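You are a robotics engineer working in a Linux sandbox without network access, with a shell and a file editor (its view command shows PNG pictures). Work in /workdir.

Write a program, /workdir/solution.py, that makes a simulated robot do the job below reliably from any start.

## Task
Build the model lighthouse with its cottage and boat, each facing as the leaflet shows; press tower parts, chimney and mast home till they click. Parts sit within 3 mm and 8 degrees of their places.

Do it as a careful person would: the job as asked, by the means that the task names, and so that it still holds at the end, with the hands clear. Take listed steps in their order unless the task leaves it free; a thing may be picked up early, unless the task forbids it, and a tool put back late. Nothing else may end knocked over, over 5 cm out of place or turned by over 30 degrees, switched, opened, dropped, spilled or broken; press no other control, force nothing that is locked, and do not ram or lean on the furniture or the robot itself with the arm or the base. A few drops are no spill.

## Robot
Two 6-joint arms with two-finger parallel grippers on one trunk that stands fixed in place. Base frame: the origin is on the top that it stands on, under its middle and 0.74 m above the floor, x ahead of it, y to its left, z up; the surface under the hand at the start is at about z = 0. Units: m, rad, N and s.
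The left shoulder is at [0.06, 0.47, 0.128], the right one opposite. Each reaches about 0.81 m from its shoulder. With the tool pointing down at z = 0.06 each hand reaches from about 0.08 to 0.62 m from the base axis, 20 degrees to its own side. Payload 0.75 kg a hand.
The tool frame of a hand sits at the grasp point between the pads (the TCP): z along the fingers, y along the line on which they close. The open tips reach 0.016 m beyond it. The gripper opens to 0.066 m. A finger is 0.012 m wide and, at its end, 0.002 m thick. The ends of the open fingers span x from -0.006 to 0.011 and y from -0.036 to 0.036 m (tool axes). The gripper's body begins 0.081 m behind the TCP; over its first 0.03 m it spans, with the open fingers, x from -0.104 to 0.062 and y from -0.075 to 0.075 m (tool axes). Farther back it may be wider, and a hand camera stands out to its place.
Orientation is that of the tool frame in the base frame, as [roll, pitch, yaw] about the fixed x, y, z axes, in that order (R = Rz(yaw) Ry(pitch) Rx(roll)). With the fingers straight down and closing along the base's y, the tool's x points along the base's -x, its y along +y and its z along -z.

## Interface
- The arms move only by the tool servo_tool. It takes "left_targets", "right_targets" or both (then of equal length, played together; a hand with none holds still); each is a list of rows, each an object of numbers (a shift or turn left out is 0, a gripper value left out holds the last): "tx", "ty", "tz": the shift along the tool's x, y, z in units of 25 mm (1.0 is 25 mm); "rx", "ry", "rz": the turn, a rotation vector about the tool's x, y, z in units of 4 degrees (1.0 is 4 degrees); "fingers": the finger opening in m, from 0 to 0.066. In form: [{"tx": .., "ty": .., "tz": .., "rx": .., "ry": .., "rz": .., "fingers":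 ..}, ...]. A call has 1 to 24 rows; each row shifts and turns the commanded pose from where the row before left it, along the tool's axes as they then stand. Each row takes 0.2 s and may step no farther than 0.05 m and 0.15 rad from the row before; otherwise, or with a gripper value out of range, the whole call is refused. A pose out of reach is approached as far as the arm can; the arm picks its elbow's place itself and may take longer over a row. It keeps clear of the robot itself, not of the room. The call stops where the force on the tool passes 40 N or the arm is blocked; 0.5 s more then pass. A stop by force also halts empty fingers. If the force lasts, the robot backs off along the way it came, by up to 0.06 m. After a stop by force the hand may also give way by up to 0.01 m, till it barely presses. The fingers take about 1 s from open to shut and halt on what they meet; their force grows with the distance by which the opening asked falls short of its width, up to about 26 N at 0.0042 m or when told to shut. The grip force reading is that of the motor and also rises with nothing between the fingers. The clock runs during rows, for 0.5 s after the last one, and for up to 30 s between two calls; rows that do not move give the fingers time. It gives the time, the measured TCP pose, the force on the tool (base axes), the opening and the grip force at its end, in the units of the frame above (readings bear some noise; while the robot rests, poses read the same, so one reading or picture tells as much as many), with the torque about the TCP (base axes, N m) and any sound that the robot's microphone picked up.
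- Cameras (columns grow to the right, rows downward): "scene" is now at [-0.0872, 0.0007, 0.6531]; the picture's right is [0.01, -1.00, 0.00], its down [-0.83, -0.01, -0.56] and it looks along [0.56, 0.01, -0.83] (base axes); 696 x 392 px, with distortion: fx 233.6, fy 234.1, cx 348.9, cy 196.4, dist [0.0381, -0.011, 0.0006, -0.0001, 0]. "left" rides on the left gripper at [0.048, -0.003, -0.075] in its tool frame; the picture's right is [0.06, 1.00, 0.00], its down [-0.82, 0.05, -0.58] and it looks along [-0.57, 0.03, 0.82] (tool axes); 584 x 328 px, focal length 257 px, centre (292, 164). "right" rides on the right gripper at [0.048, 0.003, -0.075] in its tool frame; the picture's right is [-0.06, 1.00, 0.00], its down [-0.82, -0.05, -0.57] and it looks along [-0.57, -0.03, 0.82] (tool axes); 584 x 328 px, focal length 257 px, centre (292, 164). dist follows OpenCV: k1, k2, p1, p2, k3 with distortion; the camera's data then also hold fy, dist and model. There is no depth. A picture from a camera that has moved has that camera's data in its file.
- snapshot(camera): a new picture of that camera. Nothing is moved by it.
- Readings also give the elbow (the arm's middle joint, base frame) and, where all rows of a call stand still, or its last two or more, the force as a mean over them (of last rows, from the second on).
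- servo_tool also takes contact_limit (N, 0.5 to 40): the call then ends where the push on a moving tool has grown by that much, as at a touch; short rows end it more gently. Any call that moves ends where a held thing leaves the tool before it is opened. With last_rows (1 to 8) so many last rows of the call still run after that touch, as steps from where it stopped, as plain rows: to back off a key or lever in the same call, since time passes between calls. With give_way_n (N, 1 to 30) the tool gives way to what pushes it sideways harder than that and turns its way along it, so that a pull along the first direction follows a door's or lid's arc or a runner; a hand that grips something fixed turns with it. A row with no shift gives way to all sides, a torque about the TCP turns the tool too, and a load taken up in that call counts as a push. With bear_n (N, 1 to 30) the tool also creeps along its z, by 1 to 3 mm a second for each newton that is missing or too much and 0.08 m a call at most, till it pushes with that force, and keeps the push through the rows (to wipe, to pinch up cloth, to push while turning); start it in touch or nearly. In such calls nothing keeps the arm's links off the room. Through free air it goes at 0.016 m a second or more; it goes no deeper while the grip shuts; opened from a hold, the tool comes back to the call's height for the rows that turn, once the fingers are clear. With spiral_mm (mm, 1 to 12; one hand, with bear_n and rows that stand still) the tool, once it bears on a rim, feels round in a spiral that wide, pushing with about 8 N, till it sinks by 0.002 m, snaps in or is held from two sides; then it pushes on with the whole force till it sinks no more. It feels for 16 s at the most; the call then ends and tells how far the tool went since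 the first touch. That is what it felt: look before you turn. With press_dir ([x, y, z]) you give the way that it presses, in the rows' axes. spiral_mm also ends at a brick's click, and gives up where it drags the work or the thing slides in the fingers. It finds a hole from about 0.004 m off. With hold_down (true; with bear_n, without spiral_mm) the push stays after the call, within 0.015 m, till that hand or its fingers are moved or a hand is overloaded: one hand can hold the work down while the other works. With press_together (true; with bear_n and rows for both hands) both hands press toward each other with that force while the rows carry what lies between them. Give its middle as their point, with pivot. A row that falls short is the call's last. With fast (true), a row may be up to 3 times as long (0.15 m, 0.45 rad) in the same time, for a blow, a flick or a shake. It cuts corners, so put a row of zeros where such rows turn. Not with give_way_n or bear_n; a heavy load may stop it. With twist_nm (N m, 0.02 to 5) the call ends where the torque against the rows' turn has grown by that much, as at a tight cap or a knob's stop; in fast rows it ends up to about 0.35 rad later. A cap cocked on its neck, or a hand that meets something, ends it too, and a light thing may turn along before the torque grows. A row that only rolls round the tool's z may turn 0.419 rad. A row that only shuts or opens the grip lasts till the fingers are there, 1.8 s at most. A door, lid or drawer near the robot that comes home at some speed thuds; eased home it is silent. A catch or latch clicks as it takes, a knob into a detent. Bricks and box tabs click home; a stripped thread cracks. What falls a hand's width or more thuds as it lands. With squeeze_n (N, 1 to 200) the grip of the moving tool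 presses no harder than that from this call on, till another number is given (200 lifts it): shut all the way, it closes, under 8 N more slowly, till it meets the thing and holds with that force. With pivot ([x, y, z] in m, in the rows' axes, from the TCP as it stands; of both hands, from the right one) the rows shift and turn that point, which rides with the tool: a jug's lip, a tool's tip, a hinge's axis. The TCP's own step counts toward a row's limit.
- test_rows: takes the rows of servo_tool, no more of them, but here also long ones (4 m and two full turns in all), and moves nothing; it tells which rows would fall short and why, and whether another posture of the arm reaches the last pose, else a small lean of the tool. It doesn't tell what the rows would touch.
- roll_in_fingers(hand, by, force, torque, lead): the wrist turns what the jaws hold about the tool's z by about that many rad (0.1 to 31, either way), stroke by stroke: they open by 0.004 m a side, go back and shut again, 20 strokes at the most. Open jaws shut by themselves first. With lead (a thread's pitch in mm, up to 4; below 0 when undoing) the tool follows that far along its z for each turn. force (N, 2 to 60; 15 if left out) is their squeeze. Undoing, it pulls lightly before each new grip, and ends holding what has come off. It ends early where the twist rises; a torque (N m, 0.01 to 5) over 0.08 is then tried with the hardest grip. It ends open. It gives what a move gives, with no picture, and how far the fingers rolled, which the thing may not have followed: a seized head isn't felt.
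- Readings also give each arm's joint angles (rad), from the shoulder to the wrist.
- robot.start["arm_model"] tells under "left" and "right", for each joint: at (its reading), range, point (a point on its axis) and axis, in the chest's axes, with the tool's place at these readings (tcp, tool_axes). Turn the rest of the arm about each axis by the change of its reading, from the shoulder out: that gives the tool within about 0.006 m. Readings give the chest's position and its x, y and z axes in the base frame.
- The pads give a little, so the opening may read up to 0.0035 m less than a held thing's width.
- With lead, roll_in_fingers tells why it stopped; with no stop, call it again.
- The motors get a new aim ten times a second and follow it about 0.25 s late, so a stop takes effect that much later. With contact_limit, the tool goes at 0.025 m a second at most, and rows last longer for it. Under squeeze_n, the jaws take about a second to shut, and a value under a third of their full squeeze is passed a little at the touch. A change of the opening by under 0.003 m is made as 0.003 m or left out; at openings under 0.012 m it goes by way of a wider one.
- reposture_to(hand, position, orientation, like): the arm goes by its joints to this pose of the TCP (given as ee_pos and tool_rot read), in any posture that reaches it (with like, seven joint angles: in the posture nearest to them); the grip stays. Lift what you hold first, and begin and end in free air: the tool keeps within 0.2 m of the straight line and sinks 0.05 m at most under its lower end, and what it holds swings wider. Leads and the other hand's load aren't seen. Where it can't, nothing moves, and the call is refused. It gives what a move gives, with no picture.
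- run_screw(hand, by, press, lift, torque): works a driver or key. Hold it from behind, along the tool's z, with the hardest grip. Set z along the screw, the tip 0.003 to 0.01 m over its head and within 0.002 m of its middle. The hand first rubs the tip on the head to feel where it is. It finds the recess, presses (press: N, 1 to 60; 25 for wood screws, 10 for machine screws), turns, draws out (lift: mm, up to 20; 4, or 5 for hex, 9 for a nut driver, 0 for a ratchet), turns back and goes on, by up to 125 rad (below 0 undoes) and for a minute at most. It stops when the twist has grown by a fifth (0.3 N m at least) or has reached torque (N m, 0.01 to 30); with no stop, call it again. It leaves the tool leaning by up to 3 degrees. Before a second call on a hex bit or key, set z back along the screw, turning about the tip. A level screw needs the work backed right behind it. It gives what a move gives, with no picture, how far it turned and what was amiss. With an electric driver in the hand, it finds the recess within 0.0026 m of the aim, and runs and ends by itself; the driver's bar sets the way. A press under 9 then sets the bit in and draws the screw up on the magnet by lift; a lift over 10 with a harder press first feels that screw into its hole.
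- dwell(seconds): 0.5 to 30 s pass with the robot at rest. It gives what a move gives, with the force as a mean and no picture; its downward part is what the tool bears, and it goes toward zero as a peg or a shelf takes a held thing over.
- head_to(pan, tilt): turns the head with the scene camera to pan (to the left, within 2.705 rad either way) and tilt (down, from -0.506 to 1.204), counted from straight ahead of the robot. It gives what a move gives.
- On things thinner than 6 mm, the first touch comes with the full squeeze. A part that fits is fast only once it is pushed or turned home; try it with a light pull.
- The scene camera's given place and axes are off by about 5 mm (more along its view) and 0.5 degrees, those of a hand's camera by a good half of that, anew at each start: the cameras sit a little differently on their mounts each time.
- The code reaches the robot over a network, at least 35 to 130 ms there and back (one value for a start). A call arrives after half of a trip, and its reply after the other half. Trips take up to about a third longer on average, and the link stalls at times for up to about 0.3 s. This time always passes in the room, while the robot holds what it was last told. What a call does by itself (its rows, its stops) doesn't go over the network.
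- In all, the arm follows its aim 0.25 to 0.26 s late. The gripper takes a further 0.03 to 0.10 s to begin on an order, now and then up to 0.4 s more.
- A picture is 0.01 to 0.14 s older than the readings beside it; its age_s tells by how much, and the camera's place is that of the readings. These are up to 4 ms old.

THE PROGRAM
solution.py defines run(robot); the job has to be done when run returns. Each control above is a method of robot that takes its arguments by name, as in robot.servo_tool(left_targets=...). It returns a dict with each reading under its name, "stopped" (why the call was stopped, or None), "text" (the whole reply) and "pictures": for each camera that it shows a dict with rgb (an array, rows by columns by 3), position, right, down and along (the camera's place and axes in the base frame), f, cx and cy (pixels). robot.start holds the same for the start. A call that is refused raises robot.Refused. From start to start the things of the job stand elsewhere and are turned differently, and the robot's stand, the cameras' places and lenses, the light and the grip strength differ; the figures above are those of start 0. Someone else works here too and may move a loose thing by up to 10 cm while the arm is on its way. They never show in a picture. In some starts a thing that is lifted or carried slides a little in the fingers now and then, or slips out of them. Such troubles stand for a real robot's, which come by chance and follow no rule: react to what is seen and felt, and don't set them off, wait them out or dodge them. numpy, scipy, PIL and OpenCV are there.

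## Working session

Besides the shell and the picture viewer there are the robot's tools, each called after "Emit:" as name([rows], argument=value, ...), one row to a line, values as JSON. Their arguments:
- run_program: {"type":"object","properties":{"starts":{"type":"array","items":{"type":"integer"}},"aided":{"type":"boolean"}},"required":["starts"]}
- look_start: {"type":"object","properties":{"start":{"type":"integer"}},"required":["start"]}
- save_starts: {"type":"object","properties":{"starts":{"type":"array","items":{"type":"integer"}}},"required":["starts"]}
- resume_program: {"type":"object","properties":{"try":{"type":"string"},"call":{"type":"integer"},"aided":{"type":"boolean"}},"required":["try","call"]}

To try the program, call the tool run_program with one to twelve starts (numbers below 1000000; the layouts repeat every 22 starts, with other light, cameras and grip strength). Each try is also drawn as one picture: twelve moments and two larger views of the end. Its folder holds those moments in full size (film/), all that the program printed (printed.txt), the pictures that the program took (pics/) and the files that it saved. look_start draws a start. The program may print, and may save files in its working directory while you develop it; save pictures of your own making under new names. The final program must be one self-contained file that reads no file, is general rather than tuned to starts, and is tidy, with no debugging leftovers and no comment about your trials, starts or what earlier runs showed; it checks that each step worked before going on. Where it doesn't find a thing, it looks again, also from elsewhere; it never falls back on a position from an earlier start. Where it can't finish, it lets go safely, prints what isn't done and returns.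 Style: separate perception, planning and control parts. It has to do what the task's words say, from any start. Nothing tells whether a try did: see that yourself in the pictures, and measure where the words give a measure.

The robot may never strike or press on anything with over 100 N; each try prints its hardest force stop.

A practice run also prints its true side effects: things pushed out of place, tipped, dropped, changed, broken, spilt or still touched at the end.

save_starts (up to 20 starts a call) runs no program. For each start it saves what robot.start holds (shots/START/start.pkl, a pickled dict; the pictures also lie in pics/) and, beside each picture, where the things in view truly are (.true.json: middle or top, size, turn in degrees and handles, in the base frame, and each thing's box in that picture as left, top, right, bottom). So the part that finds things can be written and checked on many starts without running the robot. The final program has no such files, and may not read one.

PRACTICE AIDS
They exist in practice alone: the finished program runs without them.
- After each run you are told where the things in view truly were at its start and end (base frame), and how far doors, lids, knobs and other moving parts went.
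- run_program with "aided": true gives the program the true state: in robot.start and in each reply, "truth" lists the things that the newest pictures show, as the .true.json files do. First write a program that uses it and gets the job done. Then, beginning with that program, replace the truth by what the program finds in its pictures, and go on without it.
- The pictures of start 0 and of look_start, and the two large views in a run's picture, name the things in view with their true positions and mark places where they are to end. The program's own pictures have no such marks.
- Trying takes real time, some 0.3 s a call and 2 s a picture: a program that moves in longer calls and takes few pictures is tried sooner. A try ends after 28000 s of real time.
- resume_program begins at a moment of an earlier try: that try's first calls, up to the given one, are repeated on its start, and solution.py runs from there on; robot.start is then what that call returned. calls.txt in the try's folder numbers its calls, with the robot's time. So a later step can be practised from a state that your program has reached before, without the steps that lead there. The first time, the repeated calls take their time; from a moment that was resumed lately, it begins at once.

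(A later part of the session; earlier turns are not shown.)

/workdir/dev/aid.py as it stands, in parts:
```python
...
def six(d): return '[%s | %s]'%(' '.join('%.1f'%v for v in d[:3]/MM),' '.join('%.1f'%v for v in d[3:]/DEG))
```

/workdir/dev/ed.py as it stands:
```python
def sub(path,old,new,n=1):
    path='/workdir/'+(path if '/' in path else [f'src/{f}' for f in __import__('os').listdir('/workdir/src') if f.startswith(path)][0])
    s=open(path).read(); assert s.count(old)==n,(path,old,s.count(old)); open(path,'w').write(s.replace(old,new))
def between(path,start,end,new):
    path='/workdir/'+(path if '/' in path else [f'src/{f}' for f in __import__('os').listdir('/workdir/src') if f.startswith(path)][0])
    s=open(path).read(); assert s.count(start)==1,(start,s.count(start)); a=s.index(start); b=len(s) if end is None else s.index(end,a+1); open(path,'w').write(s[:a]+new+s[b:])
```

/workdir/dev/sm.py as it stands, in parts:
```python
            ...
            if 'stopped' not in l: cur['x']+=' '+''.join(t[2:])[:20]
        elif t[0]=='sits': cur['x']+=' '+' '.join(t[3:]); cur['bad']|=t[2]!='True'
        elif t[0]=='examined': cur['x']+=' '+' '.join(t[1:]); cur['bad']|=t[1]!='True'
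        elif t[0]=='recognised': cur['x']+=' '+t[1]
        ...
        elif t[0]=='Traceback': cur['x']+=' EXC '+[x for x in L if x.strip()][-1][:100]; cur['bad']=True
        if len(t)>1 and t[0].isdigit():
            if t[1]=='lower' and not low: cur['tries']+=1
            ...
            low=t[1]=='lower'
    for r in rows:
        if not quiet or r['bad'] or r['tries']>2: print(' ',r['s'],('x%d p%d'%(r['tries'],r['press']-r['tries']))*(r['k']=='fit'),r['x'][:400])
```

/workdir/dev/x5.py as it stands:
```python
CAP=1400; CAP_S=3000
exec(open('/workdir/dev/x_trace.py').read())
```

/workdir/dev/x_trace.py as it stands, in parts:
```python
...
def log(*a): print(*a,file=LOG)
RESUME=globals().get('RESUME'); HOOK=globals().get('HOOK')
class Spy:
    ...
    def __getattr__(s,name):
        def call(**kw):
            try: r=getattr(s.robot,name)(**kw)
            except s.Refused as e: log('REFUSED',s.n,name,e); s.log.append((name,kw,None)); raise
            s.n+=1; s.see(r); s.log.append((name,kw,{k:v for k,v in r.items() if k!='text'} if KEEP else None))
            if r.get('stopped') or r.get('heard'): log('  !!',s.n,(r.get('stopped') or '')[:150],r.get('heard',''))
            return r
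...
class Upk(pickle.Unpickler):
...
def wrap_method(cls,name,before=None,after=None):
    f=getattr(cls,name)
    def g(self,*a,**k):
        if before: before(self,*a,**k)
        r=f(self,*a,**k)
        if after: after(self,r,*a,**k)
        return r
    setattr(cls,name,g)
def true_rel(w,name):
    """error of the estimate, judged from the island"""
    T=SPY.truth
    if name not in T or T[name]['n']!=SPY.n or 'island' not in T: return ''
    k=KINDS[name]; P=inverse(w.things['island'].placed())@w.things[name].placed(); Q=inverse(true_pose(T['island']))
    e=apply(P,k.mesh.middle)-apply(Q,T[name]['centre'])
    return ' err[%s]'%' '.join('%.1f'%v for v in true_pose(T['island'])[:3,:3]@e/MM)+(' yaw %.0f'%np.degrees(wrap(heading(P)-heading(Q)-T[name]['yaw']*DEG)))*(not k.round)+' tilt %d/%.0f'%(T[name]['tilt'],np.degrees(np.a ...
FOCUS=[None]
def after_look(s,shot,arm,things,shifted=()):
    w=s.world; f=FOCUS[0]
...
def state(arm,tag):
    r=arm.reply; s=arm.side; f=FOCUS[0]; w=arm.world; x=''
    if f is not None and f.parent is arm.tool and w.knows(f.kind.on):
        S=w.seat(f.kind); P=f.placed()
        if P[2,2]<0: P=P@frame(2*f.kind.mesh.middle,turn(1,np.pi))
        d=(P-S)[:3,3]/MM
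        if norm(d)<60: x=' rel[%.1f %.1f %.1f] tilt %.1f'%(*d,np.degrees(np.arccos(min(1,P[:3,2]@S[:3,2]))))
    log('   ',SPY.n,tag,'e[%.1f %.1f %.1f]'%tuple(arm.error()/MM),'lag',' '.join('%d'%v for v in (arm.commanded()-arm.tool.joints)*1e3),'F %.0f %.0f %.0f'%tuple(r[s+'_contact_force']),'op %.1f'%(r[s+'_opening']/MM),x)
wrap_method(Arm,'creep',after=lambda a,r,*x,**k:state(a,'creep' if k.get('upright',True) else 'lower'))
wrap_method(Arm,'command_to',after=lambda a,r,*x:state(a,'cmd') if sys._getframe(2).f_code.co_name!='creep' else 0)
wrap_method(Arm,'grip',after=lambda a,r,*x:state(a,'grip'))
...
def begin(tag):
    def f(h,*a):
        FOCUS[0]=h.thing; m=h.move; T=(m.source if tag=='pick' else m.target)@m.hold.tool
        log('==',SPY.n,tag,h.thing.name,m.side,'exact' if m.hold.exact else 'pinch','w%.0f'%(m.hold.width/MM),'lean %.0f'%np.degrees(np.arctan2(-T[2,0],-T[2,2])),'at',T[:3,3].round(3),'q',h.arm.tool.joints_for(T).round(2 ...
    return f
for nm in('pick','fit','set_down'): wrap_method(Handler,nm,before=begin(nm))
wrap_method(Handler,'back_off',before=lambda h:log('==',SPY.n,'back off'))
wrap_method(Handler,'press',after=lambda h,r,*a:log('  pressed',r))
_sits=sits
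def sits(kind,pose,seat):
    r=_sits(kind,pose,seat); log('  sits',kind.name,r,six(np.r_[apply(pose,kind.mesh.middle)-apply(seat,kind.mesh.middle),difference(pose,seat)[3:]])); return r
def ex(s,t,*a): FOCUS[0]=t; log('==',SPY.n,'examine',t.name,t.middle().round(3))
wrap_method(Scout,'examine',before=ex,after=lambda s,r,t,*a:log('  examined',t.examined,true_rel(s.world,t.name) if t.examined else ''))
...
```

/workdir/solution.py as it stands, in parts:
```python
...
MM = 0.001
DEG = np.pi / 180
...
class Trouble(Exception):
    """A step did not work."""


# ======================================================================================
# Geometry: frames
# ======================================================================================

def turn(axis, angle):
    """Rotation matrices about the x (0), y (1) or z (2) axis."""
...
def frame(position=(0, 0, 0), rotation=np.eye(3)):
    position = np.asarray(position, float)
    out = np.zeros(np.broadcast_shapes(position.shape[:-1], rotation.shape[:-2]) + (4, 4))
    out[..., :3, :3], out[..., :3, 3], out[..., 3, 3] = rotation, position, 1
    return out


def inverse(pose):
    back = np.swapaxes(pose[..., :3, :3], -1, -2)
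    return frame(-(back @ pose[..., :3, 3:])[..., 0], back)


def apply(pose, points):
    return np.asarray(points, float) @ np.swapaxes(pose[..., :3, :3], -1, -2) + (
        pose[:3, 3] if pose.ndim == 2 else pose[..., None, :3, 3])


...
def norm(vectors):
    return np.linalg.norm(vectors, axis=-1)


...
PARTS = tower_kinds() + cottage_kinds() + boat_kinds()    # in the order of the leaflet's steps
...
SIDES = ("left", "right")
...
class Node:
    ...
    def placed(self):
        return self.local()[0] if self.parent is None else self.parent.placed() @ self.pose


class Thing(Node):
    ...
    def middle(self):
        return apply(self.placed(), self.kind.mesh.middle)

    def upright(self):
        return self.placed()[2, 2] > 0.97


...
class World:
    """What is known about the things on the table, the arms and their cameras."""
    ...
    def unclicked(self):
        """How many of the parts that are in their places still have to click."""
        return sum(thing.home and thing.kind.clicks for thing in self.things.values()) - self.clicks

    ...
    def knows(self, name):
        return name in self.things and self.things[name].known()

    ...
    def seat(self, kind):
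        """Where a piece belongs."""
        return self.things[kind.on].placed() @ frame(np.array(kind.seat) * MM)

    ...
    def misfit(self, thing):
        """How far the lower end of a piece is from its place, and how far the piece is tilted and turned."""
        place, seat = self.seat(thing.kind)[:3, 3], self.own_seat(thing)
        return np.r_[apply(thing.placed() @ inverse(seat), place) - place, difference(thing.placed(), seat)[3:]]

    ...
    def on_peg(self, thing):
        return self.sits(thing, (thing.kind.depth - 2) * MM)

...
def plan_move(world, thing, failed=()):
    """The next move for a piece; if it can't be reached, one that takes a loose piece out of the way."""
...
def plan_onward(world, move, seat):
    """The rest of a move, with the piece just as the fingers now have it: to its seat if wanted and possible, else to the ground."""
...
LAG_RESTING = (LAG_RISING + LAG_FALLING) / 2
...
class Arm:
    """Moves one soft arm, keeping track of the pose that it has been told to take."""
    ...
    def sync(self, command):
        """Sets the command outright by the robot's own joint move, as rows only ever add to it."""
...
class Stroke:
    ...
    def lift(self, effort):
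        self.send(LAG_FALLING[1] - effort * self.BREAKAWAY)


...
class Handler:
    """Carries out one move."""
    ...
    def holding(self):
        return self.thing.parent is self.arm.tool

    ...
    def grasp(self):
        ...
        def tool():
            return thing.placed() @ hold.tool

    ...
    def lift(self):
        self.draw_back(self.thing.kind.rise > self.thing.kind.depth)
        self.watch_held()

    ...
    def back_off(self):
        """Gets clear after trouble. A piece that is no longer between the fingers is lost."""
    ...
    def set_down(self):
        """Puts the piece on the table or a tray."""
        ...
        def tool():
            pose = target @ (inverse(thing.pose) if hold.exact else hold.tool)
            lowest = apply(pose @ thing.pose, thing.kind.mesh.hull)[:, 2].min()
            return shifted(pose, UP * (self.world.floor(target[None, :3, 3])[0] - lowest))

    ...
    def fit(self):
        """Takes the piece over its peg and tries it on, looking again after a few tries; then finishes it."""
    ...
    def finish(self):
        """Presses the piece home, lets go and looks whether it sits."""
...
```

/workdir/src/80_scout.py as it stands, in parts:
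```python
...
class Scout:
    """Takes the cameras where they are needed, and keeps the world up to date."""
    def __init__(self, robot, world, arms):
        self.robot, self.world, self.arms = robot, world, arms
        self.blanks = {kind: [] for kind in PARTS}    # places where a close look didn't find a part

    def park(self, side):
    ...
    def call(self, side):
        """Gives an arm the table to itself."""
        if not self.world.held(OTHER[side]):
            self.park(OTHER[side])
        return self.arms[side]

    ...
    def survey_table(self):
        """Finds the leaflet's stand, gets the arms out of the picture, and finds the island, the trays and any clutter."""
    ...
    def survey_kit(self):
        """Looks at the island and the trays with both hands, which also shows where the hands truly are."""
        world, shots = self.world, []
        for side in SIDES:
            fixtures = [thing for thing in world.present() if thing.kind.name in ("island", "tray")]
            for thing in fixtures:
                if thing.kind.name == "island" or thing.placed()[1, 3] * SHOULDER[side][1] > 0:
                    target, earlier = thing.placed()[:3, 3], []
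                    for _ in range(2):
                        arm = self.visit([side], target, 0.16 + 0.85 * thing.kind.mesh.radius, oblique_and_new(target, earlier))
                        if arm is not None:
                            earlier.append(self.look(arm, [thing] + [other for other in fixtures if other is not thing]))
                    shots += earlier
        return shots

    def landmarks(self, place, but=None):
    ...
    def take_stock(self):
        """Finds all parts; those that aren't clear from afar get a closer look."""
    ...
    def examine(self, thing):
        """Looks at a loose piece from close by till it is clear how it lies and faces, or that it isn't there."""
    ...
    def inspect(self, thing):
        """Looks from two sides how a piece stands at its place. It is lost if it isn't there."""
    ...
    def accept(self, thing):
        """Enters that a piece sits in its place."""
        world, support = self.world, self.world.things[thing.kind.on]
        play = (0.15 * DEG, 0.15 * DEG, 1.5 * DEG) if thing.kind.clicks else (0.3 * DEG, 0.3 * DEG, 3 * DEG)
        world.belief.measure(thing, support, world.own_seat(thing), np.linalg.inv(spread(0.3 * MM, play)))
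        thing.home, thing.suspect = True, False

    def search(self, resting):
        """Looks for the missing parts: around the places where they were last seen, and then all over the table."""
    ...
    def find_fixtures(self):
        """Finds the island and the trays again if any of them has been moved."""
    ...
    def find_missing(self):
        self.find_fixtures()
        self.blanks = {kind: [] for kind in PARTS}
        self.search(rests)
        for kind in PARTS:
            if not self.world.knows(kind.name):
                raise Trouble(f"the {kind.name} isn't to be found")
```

```bash
cd /workdir && cat > src/90_job.py <<'E'
# ======================================================================================
# Control: the job
# ======================================================================================

MOST_STEPS = 14    # for one part


class Job:
    def __init__(self, robot):
        self.robot, self.world = robot, World(robot.start)
        self.arms = {side: Arm(robot, self.world, side) for side in SIDES}
        self.scout = Scout(robot, self.world, self.arms)
        self.handler, self.failed, self.steps = None, {kind: [] for kind in PARTS}, Counter()

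    def pending(self):
        return [kind for kind in PARTS if not (self.world.knows(kind.name) and self.world.things[kind.name].home)]

    def attempt(self, action, *arguments):
        """Tells whether an action worked, and gets clear if it didn't."""
        try:
            action(*arguments)
            return True
        except (Trouble, self.robot.Refused) as trouble:
            print(trouble)
            if self.handler is not None:
                self.failed[self.handler.thing.kind].append(self.handler.move)
                with suppress(Trouble, self.robot.Refused):
                    self.handler.back_off()
            return False

    def prepare(self):
        for arm in self.arms.values():
            arm.sync(arm.tool.joints + LAG_RESTING)
        self.scout.survey_table()
        self.scout.take_stock()

    def build(self):
        while self.pending():
            self.step(self.pending()[0])

    def step(self, kind):
        self.steps[kind] += 1
        if self.steps[kind] > MOST_STEPS:
            raise GiveUp(f"the {kind.name} can't be got into its place")
        self.attempt(self.advance, kind)
        if kind not in self.pending() and kind.clicks and not any(other.on == kind.name for other in PARTS):
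            self.secure()

    def advance(self, kind):
        """Takes a part one move toward its place."""
        world, scout, handler = self.world, self.scout, self.handler
        if handler is not None and handler.holding():
            scout.find_fixtures()
            handler.move = plan_onward(world, handler.move, False)
            return handler.set_down()
        self.handler = None
        scout.find_fixtures()
        if kind.name in world.things and world.things[kind.name].suspect:
            scout.inspect(world.things[kind.name])
        scout.find_missing()
        thing = world.things[kind.name]
        if thing.parent is not None and world.sits(thing) and not (kind.clicks and world.unclicked() >= 0):
            return scout.accept(thing)
        if thing.parent is None and not thing.examined and (kind.facings > 1 or not thing.upright() or self.steps[kind] > 1):
            scout.examine(thing)
            scout.find_missing()
        self.carry(thing)

    def carry(self, thing):
        seated = self.world.on_peg(thing)
        handler = self.handler = Handler(self.scout, plan_move(self.world, thing, self.failed[thing.kind]))
        handler.grasp()
        if seated and handler.thing is thing:
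            return handler.finish()
        handler.lift()
        if handler.move.final:
            handler.move = plan_onward(self.world, handler.move, True)
        handler.fit() if handler.move.final else handler.set_down()

    def secure(self):
        """Presses on the tops of what has been built, the latest first, as long as a joint is undone."""
        world = self.world
        fitted = [world.things[kind.name] for kind in PARTS if kind not in self.pending()]
        tops = [thing for thing in fitted if thing.kind.clicks and not any(other.parent is thing for other in fitted)]
        for thing in 2 * [thing for thing in tops[::-1] if thing.name != "beacon" or thing is fitted[-1]]:
            if world.unclicked() > 0 and thing.home:
                self.handler = None
                self.attempt(self.carry, thing)


def run(robot):
    job = Job(robot)
    job.prepare()
    job.build()
E
PYTHONPATH=dev python3 - <<'E'
from ed import *
sub('00','''    """A step did not work."""
''','''    """A step did not work."""


class GiveUp(Exception):
    """The job can't be finished."""
''')
between('80',"        self.blanks = {kind: [] for kind in PARTS}\n        self.search(rests)",None,'''        for _ in range(2):
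            self.blanks = {kind: [] for kind in PARTS}
            self.search(rests)
        for kind in PARTS:
            if not self.world.knows(kind.name):
                raise GiveUp(f"the {kind.name} isn't to be found")
''')
T='dev/x_trace.py'
sub(T,"for nm in('pick','fit','set_down'): wrap_method(Handler,nm,before=begin(nm))","for nm in('grasp','fit','set_down'): wrap_method(Handler,nm,before=begin('pick' if nm=='grasp' else nm))")
between(T,"_sits=sits","def ex(s",'''wrap_method(World,'sits',after=lambda w,r,t,*a:0 if a else log('  sits',t.name,r,six(w.misfit(t))))
wrap_method(Scout,'accept',before=lambda s,t:log('  accept',six(s.world.misfit(t)),'owed',s.world.unclicked()+t.kind.clicks))
def ins(s,t): FOCUS[0]=t; log('==',SPY.n,'inspect',t.name)
wrap_method(Scout,'inspect',before=ins,after=lambda s,r,t:log('  examined',t.examined,six(s.world.misfit(t))))
wrap_method(Stroke,'push',after=lambda s,r,f:state(s.arm,('press%d' if sys._getframe(2).f_code.co_name=='press' else 'lower%d')%f))
wrap_method(Stroke,'lift',after=lambda s,r,f:state(s.arm,'lift'))
''')
sub(T,"f_code.co_name!='creep' else 0","f_code.co_name not in('creep','send') else 0")
sub(T,"""        S=w.seat(f.kind); P=f.placed()
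        if P[2,2]<0: P=P@frame(2*f.kind.mesh.middle,turn(1,np.pi))
        d=(P-S)[:3,3]/MM
        if norm(d)<60: x=' rel[%.1f %.1f %.1f] tilt %.1f'%(*d,np.degrees(np.arccos(min(1,P[:3,2]@S[:3,2]))))""","""        m=w.misfit(f); d=m[:3]/MM
        if norm(d)<60: x=' rel[%.1f %.1f %.1f] tilt %.1f'%(*d,norm(m[3:5])/DEG)""")
sub(T,"        def call(**kw):\n","        def call(**kw):\n            if s.n>CAP or time.time()-T0>CAP_S: raise SystemError('dev cap')\n")
sub(T,"RESUME=globals().get('RESUME');","CAP=globals().get('CAP',1700); CAP_S=globals().get('CAP_S',4000); T0=time.time(); RESUME=globals().get('RESUME');")
sub(T,"""    e=apply(P,k.mesh.middle)-apply(Q,T[name]['centre'])
""","""    e=apply(P,k.mesh.middle)-apply(Q,T[name]['centre'])
    if isinstance(w.things[name].parent,Tool) and k.on!='island' and k.on in T and T[k.on]['n']==SPY.n and w.things[k.on].home:
        e=e-(apply(inverse(w.things['island'].placed()),w.things[k.on].middle())-apply(Q,T[k.on]['centre']))
""")
S='dev/sm.py'
between(S,"        if len(t)>1 and t[0].isdigit():","    for r in rows:","""        elif t[0]=='accept': cur['x']+=' '+' '.join(t[1:]).replace(' owed 0','')
        if len(t)>1 and t[0].isdigit():
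            if t[1][:5]=='lower' and not low: cur['tries']+=1
            if t[1][:5]=='press': cur['press']=max(cur['press'],int(t[1][5:]))
            low=t[1][:5]=='lower'
""")
sub(S,"r['press']-r['tries']))*(r['k']=='fit')","r['press']))*(r['k']=='fit' or r['press']>0)")
sub(S,"elif t[0]=='sits': cur['x']+=' '+' '.join(t[3:]); cur['bad']|=t[2]!='True'","elif t[0]=='sits':\n            if not ' True ' in l: cur['x']+=' NOSIT'+l[l.index('['):]; cur['bad']=True")
E
cat > dev/lint.py <<'E'
"""undefined global names and unused top-level names in solution.py"""
import ast,builtins,symtable,re,sys
src=''.join(open(f).read() for f in sorted(__import__('glob').glob('/workdir/src/*.py'))); top=symtable.symtable(src,'s','exec'); G={s.get_name() for s in top.get_symbols() if s.is_assigned() or s.is_imported() or s.is_namespace()}
def walk(t):
    for s in t.get_symbols():
        if s.is_global() and s.is_referenced() and s.get_name() not in G and not hasattr(builtins,s.get_name()): print('undefined',s.get_name(),'in',t.get_name())
    for c in t.get_children(): walk(c)
walk(top)
names=G|set(re.findall(r'def (\w+)',src))
for n in names:
    if len(re.findall(r'\b%s\b'%n,src))<2 and n!='run' and n[:2]!='__': print('unused',n)
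for m in set(re.findall(r'(?:self|arm|world|scout|handler|stroke)\.(\w+)\(',src)):
    if not re.search(r'def %s\('%m,src): print('no method',m)
print('lines',src.count('\n'),'longest',max(map(len,src.split('\n'))))
E
python3 dev/lint.py; python3 build.py dev/x5.py; grep -n "def inspect" -A20 src/80_scout.py | head -3
```

```text
unused heading
unused wrap
lines 2572 longest 146
162:    def inspect(self, thing):
163-        """Looks from two sides how a piece stands at its place. It is lost if it isn't there."""
164-        world, shots, place = self.world, [], self.world.own_seat(thing)[:3, 3]
```

Emit:
run_program(starts=[1,2], aided=true)

```text
start 1: the program ran to its end; ended at 1910 s after 1401 calls; force stops 0; side effects: none; picture: runs/024_start1/film.png
truly, at the start (base frame, m): model island middle [0.506, 0.002, 0.02], turned 94.0 degrees; model beacon middle [0.651, -0.278, 0.02], turned 97.0 degrees; model cottage middle [0.587, 0.195, 0.022], turned -168.0 degrees; cottage roof middle [0.493, 0.344, 0.023], turned 55.0 degrees; model fishing boat middle [0.576, 0.365, 0.018], turned 53.0 degrees; wheelhouse middle [0.635, 0.374, 0.014], turned 168.0 degrees; tower foot middle [0.448, -0.23, 0.028], turned 82.0 degrees; wide red tower ring middle [0.561, -0.372, 0.026], turned 97.0 degrees; wide white tower ring middle [0.636, -0.202, 0.026], turned 97.0 degrees; narrow red tower ring middle [0.546, -0.288, 0.026], turned 97.0 degrees; narrow white tower ring middle [0.66, -0.355, 0.026], turned 97.0 degrees; tower gallery middle [0.462, -0.384, 0.015], turned 97.0 degrees; lantern glass middle [0.452, -0.305, 0.023], turned 97.0 degrees; lantern dome middle [0.541, -0.208, 0.024], turned 97.0 degrees; model chimney middle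 [0.393, 0.086, 0.007], turned 103.0 degrees; model mast middle [0.64, 0.21, 0.036], turned 90.0 degrees
truly, at the end (base frame, m): model island middle [0.505, 0.001, 0.02], turned 94.0 degrees; model cottage middle [0.587, 0.195, 0.022], turned -168.0 degrees; cottage roof middle [0.493, 0.344, 0.023], turned 55.0 degrees; model fishing boat middle [0.576, 0.365, 0.018], turned 53.0 degrees; wheelhouse middle [0.635, 0.374, 0.014], turned 168.0 degrees; tower foot middle [0.492, -0.066, 0.054], turned 95.0 degrees; wide red tower ring middle [0.492, -0.066, 0.09], turned 140.0 degrees; wide white tower ring middle [0.477, -0.085, 0.138], turned 34.0 degrees; narrow red tower ring middle [0.467, -0.102, 0.109], turned 35.0 degrees; narrow white tower ring middle [0.458, -0.118, 0.081], turned 28.0 degrees; tower gallery middle [0.452, -0.13, 0.062], turned 108.0 degrees; lantern glass middle [0.446, -0.141, 0.044], turned 131.0 degrees; lantern dome middle [0.437, -0.157, 0.018], turned 78.0 degrees; model chimney middle [0.393, 0.086, 0.007], turned 103.0 degrees; model mast middle [0.64, 0.21, 0.036], turned 90.0 degrees; lighthouse leaflet middle [0.22, 0.038, 0.133], turned 91.0 degrees
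there is no free path for the right arm
the beacon doesn't sit in its place
the dome doesn't sit in its place
in command_to
    self.send(self.sweep(self.commanded(), command, 0.005))
    ~~~~~~~~~^^^^^^^^^^^^^^^^^^^^^^^^^^^^^^^^^^^^^^^^^^^^^^
  File "solution.py", line 1883, in send
    reply = self.robot.servo_tool(**{self.side + "_targets": rows})
  File "<string>", line 15, in call
SystemError: dev cap

calls 1401 real 2971

start 2: the program ran to its end; ended at 1640 s after 1401 calls; force stops 1, the hardest at 40 N; side effects: lh lantern is still touched; picture: runs/024_start2/film.png
truly, at the start (base frame, m): model island middle [0.509, -0.05, 0.02], turned 85.0 degrees; model beacon middle [0.625, -0.354, 0.02], turned 88.0 degrees; model cottage middle [0.507, 0.146, 0.022], turned 139.0 degrees; cottage roof middle [0.424, 0.234, 0.023], turned -95.0 degrees; model fishing boat middle [0.593, 0.303, 0.018], turned -155.0 degrees; wheelhouse middle [0.471, 0.326, 0.014], turned -14.0 degrees; tower foot middle [0.434, -0.274, 0.028], turned 73.0 degrees; wide red tower ring middle [0.522, -0.433, 0.026], turned 88.0 degrees; wide white tower ring middle [0.624, -0.277, 0.026], turned 88.0 degrees; narrow red tower ring middle [0.521, -0.348, 0.026], turned 88.0 degrees; narrow white tower ring middle [0.622, -0.432, 0.026], turned 88.0 degrees; tower gallery middle [0.422, -0.429, 0.015], turned 88.0 degrees; lantern glass middle [0.425, -0.349, 0.023], turned 88.0 degrees; lantern dome middle [0.529, -0.268, 0.024], turned 88.0 degrees; model chimney middle [0.588, 0.12, 0.011], turned -142.0 degrees; model mast middle [0.64, 0.16, 0.036], turned 90.0 degrees
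truly, at the end (base frame, m): model island middle [0.508, -0.051, 0.02], turned 85.0 degrees; model cottage middle [0.507, 0.146, 0.022], turned 139.0 degrees; cottage roof middle [0.424, 0.234, 0.023], turned -95.0 degrees; model fishing boat middle [0.593, 0.303, 0.018], turned -155.0 degrees; wheelhouse middle [0.471, 0.326, 0.014], turned -14.0 degrees; tower foot middle [0.484, -0.115, 0.054], turned 86.0 degrees; wide red tower ring middle [0.484, -0.115, 0.091], turned 129.0 degrees; wide white tower ring middle [0.484, -0.115, 0.125], turned 120.0 degrees; narrow red tower ring middle [0.483, -0.116, 0.159], turned 129.0 degrees; narrow white tower ring middle [0.483, -0.116, 0.193], turned 138.0 degrees; tower gallery middle [0.483, -0.116, 0.216], turned -171.0 degrees; lantern glass middle [0.483, -0.113, 0.246], turned 60.0 degrees; lantern dome middle [0.529, -0.268, 0.024], turned 88.0 degrees; model mast middle [0.64, 0.16, 0.036], turned 90.0 degrees; lighthouse leaflet middle [0.233, 0.036, 0.133], turned 100.0 degrees; first lighthouse tray middle [0.525, -0.353, 0.007], turned 88.0 degrees
the wide red ring isn't where it was
stopped in row 9 (right hand): the held thing left the tool; the commanded pose is now the measured one
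the beacon doesn't sit in its place
the fingers don't get hold of the beacon
the beacon doesn't sit in its place
the beacon doesn't sit in its place
in command_to
    self.send(self.sweep(self.commanded(), command, 0.005))
    ~~~~~~~~~^^^^^^^^^^^^^^^^^^^^^^^^^^^^^^^^^^^^^^^^^^^^^^
  File "solution.py", line 1883, in send
    reply = self.robot.servo_tool(**{self.side + "_targets": rows})
  File "<string>", line 15, in call
SystemError: dev cap

calls 1401 real 2407
```

```bash
cd /workdir && ls && ls tries 2>/dev/null | tail -5; wc -l src/*.py; cat dev/sm.py
```

```text
build.py
dev
pics
runs
shots
solution.py
src
start0
tab.py
up.py
    31 src/00_head.py
    74 src/10_frames.py
   318 src/20_shapes.py
    67 src/30_kin.py
   308 src/40_vision.py
   156 src/50_belief.py
   236 src/55_world.py
   185 src/58_search.py
   171 src/60_room.py
   274 src/64_holds.py
   158 src/70_arm.py
   232 src/80_scout.py
   268 src/85_hands.py
    94 src/90_job.py
  2572 total
"""one line per move. usage: sm.py runglob [-q: only moves with trouble]"""
import sys,glob,re
quiet='-q' in sys.argv
for d in [d for a in sys.argv[1:] if a[0]!='-' for d in sorted(glob.glob('/workdir/runs/'+a+'*'))]:
    L=open(d+'/log.txt').read().split('\n'); print('#',d.split('/')[-1]); rows=[]; cur=None; low=False
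    def ab(s):
        for a,b in(('wide red ring','wrr'),('wide white ring','wwr'),('narrow red ring','nrr'),('narrow white ring','nwr')): s=s.replace(a,b)
        return s
    for l in map(ab,L):
        t=l.split()
        if not t: continue
        if t[0]=='==':
            if t[2] in('fit','set_down') and cur and cur['k']=='pick': cur['s']+=' > %s%s'%('' if t[2]=='fit' else 'DOWN ',t[8]); cur['k']=t[2]; continue
            cur=dict(k=t[2],s='%s '%t[1]+(' '.join([t[3],t[4][0].upper()+t[8]]+[t[5]]*(t[5]!='exact')) if t[2]=='pick' else ' '.join(t[2:4] if t[2]=='examine' else t[2:9])),x='',tries=0,press=0,q=1,bad=False); rows.append(cur)
        elif cur is None: continue
        elif t[0]=='TROUBLE': cur['x']+=' [T%s %s]'%(t[1],' '.join(t[2:])[:70]); cur['bad']=True
        elif t[0]=='REFUSED': cur['x']+=' [REF %s]'%' '.join(t[1:])[:70]; cur['bad']=True
        elif t[0]=='!!':
            if 'stopped' not in l: cur['x']+=' '+''.join(t[2:])[:20]
        elif t[0]=='sits':
            if not ' True ' in l: cur['x']+=' NOSIT'+l[l.index('['):]; cur['bad']=True
        elif t[0]=='examined': cur['x']+=' '+' '.join(t[1:]); cur['bad']|=t[1]!='True'
        elif t[0]=='recognised': cur['x']+=' '+t[1]
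        elif t[0]=='facings': cur['x']+=' m'+t[-1]
        elif t[0]=='look':
            for n,q in re.findall(r'([a-z]+) (\d\.\d\d!?)',l.split('err')[0]):
                if float(q.rstrip('!'))<.4: cur['x']+=' %s@%s:%s'%(n,t[1],q[1:])
        elif t[0]=='Traceback': cur['x']+=' EXC '+[x for x in L if x.strip()][-1][:100]; cur['bad']=True
        elif t[0]=='accept': cur['x']+=' '+' '.join(t[1:]).replace(' owed 0','')
        if len(t)>1 and t[0].isdigit():
            if t[1][:5]=='lower' and not low: cur['tries']+=1
            if t[1][:5]=='press': cur['press']=max(cur['press'],int(t[1][5:]))
            low=t[1][:5]=='lower'
    for r in rows:
        if not quiet or r['bad'] or r['tries']>2: print(' ',r['s'],('x%d p%d'%(r['tries'],r['press']))*(r['k']=='fit' or r['press']>0),r['x'][:400])
```

```bash
cd /workdir && cat src/85_hands.py
```

```text
# ======================================================================================
# Control: picking, fitting and pressing
# ======================================================================================

SLIPS = (spread(3 * MM, 7 * DEG), spread(7 * MM, 18 * DEG))    # so far a piece may have slid in the fingers
EMPTY = 0.0015    # fingers that shut to this opening hold nothing
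TOUCH, PRESS = 9, 33    # the greatest forces for trying a piece on its peg and for pressing it home


def untried(misses):
    """Where a peg most likely is, from where it is thought to be, after it has been missed at these places."""
    places = np.mgrid[-4:4.1:0.25, -4:4.1:0.25].reshape(2, -1).T * MM
    nearness = np.exp(-(norm(places - np.reshape(misses, (-1, 1, 2))) / (1.3 * MM)) ** 2)
    return places[(np.log(1 - 0.7 * nearness).sum(0) - 0.5 * (norm(places) / (1.5 * MM)) ** 2).argmax()]


class Handler:
    """Carries out one move."""

    def __init__(self, scout, move):
        self.scout, self.world, self.move = scout, scout.world, move
        self.arm, self.thing = scout.arms[move.side], move.thing
        self.width = None     # the opening when the piece was gripped
        self.close = False    # the fingers are down among the things

    def holding(self):
        return self.thing.parent is self.arm.tool

    def opening(self):
        return self.world.openings[self.arm.side]

    def joints(self, tool, shift=0):
        joints = self.arm.tool.joints_for(shifted(tool, shift))
        if not np.isfinite(joints).all():
            raise Trouble(f"the {self.arm.side} arm can't reach so far")
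        return joints

    def glide(self, tool, start, end, steps):
        """Creeps along a line of shifts from a pose that may change as more becomes known."""
        self.close = True
        for shift in np.linspace(start, end, steps + 1)[1:]:
            self.arm.creep(self.joints(tool(), shift))

    def draw_back(self, fitting):
        arm = self.arm
        start = arm.tool.at(arm.aim)
        over, clear = approach(self.thing.kind, start, fitting)
        if np.isfinite([arm.tool.joints_for(shifted(start, shift)) for shift in (over, clear)]).all():
            self.glide(lambda: start, 0 * over, over, 4)
            arm.follow([self.joints(start, clear)], 0.012)
        else:
            arm.follow([arm.aim - (0, 0.08, 0, 0, 0, 0)], 0.008)
        self.close = False

    def watch(self, things, shifted_by):
        """Takes a look, making sure that the loose things around are still where they were."""
        shot = self.scout.look(self.arm, things, shifted_by)
        for thing in self.scout.audit(shot):
            raise Trouble(f"the {thing.name} isn't where it was")
        return shot

    def watch_resting(self):
        thing = self.thing
        self.watch(self.scout.landmarks(thing.middle(), thing) + [thing], {thing: resting_doubt(thing.kind, thing.placed(), 4 * MM, 8 * DEG)})

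    def watch_held(self, others=(), shifted_by=()):
        """Looks at how the fingers have the piece, and at other things."""
        thing = self.thing
        if abs(self.opening() - self.width) > 2.5 * MM:
            raise Trouble(f"the fingers no longer hold the {thing.name} properly")
        self.world.loosen(thing, spread(0.15 * MM, 0.25 * DEG))
        shot = self.watch([thing, *others], {thing: SLIPS[0], **dict(shifted_by)})
        if shot.qualities.get(thing.name, 1) < GOOD_FIT and (self.world.sight(shot, thing, SLIPS[1]) or 0) < POOR_FIT:
            raise Trouble(f"the {thing.name} doesn't show where the fingers should have it")

    def grasp(self):
        arm, thing, hold = self.scout.call(self.move.side), self.thing, self.move.hold
        thing.pose = self.move.source if thing.parent is None else inverse(thing.parent.placed()) @ self.move.source

        def tool():
            return thing.placed() @ hold.tool

        over, clear = approach(thing.kind, tool(), False)
        arm.grip(opening_for(hold.width))
        arm.travel(self.joints(tool(), clear))
        for start, end, steps in ((clear, (clear + over) / 2, 2), ((clear + over) / 2, over, 3), (over, 3 * MM * UP, 4)):
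            self.watch_resting()
            self.glide(tool, start, end, steps)
        self.watch_resting()
        for _ in range(5):
            arm.creep(self.joints(tool()))
            if norm(arm.error()) < 1.2 * MM:
                break
        if norm(arm.error()) > 4 * MM:
            raise Trouble(f"the fingers don't get down to the {thing.name}")
        arm.grip(0)
        self.width, thing.examined = self.opening(), False
        if not max(hold.width - 0.004 if hold.exact else 0.005, EMPTY) < self.width < hold.width + 0.003:
            raise Trouble(f"the fingers don't get hold of the {thing.name}")
        self.take_hold()

    def lift(self):
        self.draw_back(self.thing.kind.rise > self.thing.kind.depth)
        self.watch_held()

    def take_hold(self):
        """Enters that the piece has been drawn between the pads and now rides with the tool."""
        world, thing, tool, hold = self.world, self.thing, self.arm.tool, self.move.hold
        centre, across, pose = tool.placed()[:3, 3], tool.placed()[:3, 1], thing.placed()
        noise = spread(0.5 * MM, (1.5 if hold.exact else 15) * DEG)
        noise[:3, :3] += np.outer(across, across) * (2 * MM) ** 2
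        world.belief.attach(thing, tool, noise)
        if hold.exact:
            row = np.r_[across, np.cross(pose[:3, :3] @ hold.contact, across)]
            middle = shifted(pose, across * ((centre - apply(pose, hold.contact)) @ across))
            world.belief.measure(thing, tool, middle, np.outer(row, row) / (0.3 * MM) ** 2)

    def let_go(self, fitting):
        """Opens the fingers and draws back, leaving the piece in its seat or on the ground."""
        arm, thing = self.arm, self.thing
        arm.relax()
        if fitting:
            self.world.reseat(thing, 0, spread(0.8 * MM, 1.5 * DEG))
        else:
            self.world.belief.attach(thing, None, spread(0.5 * MM, DEG))
        thing.suspect = fitting
        arm.grip(opening_for(self.move.hold.width, fitting))
        self.draw_back(fitting)

    def back_off(self):
        """Gets clear after trouble. A piece that is no longer between the fingers is lost."""
        arm, thing = self.arm, self.thing
        arm.relax()
        if self.holding():
            arm.grip(0)
            if self.opening() < EMPTY:
                self.world.belief.attach(thing, None, spread(MM, DEG))
                thing.lost, thing.suspect = True, self.move.final and norm(self.world.misfit(thing)[:2]) < 0.03
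        elif self.close:
            arm.grip(max(opening_for(self.move.hold.width), self.opening()))
        if self.close:
            self.draw_back(True)

    def lower(self, stroke, point, aim, done):
        """Lowers a point of the piece onto an aim, and on till done or till it stands firmly on something."""
        force = 0
        for _ in range(20):
            before = point()
            if done() or force > TOUCH:
                break
            if before[2] > aim[2] + 0.7 * MM and force <= 3:
                stroke.steer(0.5 * np.r_[aim[:2] - stroke.landing(before, aim[2]), 0])
            stroke.push(force)
            force = force + 3 if point()[2] > before[2] - 0.7 * MM else max(force - 3, 0)

    def set_down(self):
        """Puts the piece on the table or a tray."""
        arm, thing, target, hold = self.arm, self.thing, self.move.target, self.move.hold

        def tool():
            pose = target @ (inverse(thing.pose) if hold.exact else hold.tool)
            lowest = apply(pose @ thing.pose, thing.kind.mesh.hull)[:, 2].min()
            return shifted(pose, UP * (self.world.floor(target[None, :3, 3])[0] - lowest))

        over, clear = approach(thing.kind, tool(), False)
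        arm.travel(self.joints(tool(), clear))
        self.scout.look(arm, [thing] + self.scout.landmarks(target[:3, 3], thing), {thing: SLIPS[0]})
        self.glide(tool, clear, over, 4)
        self.glide(tool, over, 6 * MM * UP, 3)

        def point():
            return (arm.tool.placed() - tool())[:3, 3]

        self.lower(Stroke(arm), point, np.zeros(3), lambda: point()[2] < -8 * MM)
        self.let_go(False)

    def surroundings(self):
        """The island, what the piece goes onto and the other fitted pieces around."""
        island, below, support = self.world.things["island"], [], self.world.things[self.thing.kind.on]
        while support is not island:
            below.append(support)
            support = support.parent
        return [island, *below[:3], *[other for other in self.world.near(self.thing.middle(), 0.1) if other.home][:3]]

    def watch_fit(self):
        island = self.world.things["island"]
        self.watch_held(self.surroundings(), {island: resting_doubt(island.kind, island.placed(), 3 * MM, 1.5 * DEG)})

    def miss(self):
        return self.world.misfit(self.thing)[:3]

    def fit(self):
        """Takes the piece over its peg and tries it on, looking again after a few tries; then finishes it."""
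        thing, world, kind, misses = self.thing, self.world, self.thing.kind, []
        seat = inverse(world.seat(kind)) @ self.move.target

        def tool():
            return world.seat(kind) @ seat @ inverse(thing.pose)

        over, clear = approach(kind, tool(), True)
        hover = UP * (kind.depth + 6) * MM
        self.arm.travel(self.joints(tool(), clear))
        self.watch_fit()
        self.glide(tool, clear, over, 4)
        for _ in range(4):
            self.watch_fit()
            self.glide(tool, over, hover, int(norm(over - hover) / (4 * MM)) + 1)
            self.watch_fit()
            if self.try_on(misses):
                return self.finish()
            self.arm.relax()
            self.glide(tool, hover, over, 2)
        raise Trouble(f"the {thing.name} doesn't go onto its peg")

    def try_on(self, misses):
        """Lowers the piece a few times, each time where its peg most likely is. Tells whether it has gone on."""
        stroke, depth, clicks = Stroke(self.arm), self.thing.kind.depth * MM, self.world.clicks

        def entered():
            return self.world.clicks > clicks or self.miss()[2] < depth - 3.3 * MM

        for _ in range(3):
            self.lower(stroke, self.miss, np.r_[untried(misses), depth], entered)
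            if entered():
                return True
            misses.append(self.miss()[:2])
            stroke.steer(0.7 * np.r_[untried(misses) - misses[-1], 0])
            for effort in (1, 1, 2, 2, 3):
                if self.miss()[2] < depth + 2 * MM:
                    stroke.lift(effort)
        return False

    def finish(self):
        """Presses the piece home, lets go and looks whether it sits."""
        world, thing, kind = self.world, self.thing, self.thing.kind
        thing.home = False

        def clicked():
            return kind.clicks and world.unclicked() < 0

        for _ in range(3 if kind.clicks else 1):
            self.press(PRESS if kind.clicks else TOUCH, clicked)
            self.arm.relax()
            if clicked():
                break
        self.let_go(True)
        island = world.things["island"]
        shot = self.scout.look(self.arm, self.surroundings() + [thing],
                               {thing: SLIPS[0], island: resting_doubt(island.kind, island.placed(), 3 * MM, 1.5 * DEG)})
        if thing in shot.absent or not (clicked() or world.sits(thing)):
            raise Trouble(f"the {thing.name} doesn't sit in its place")
        self.scout.accept(thing)

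    def press(self, most, done):
        """Pushes straight down, harder step by step until done, and steers back if the piece is pushed aside."""
        stroke, force = Stroke(self.arm), 3
        stroke.stay = self.arm.tool.joints + LAG_RESTING
        start = last = self.miss()
        with suppress(Trouble):
            for _ in range(24):
                if done() or force > most or self.arm.force() > 36:
                    break
                stroke.push(force)
                now = self.miss()
                aside = (now - start) * (1, 1, 0)
                stroke.steer(UP * (now - last)[2] - 0.7 * unit(aside) * max(norm(aside) - 0.8 * MM, 0))
                force += 3 * (norm(aside) < 2 * MM and now[2] > last[2] - 1.5 * MM)
                last = now
```

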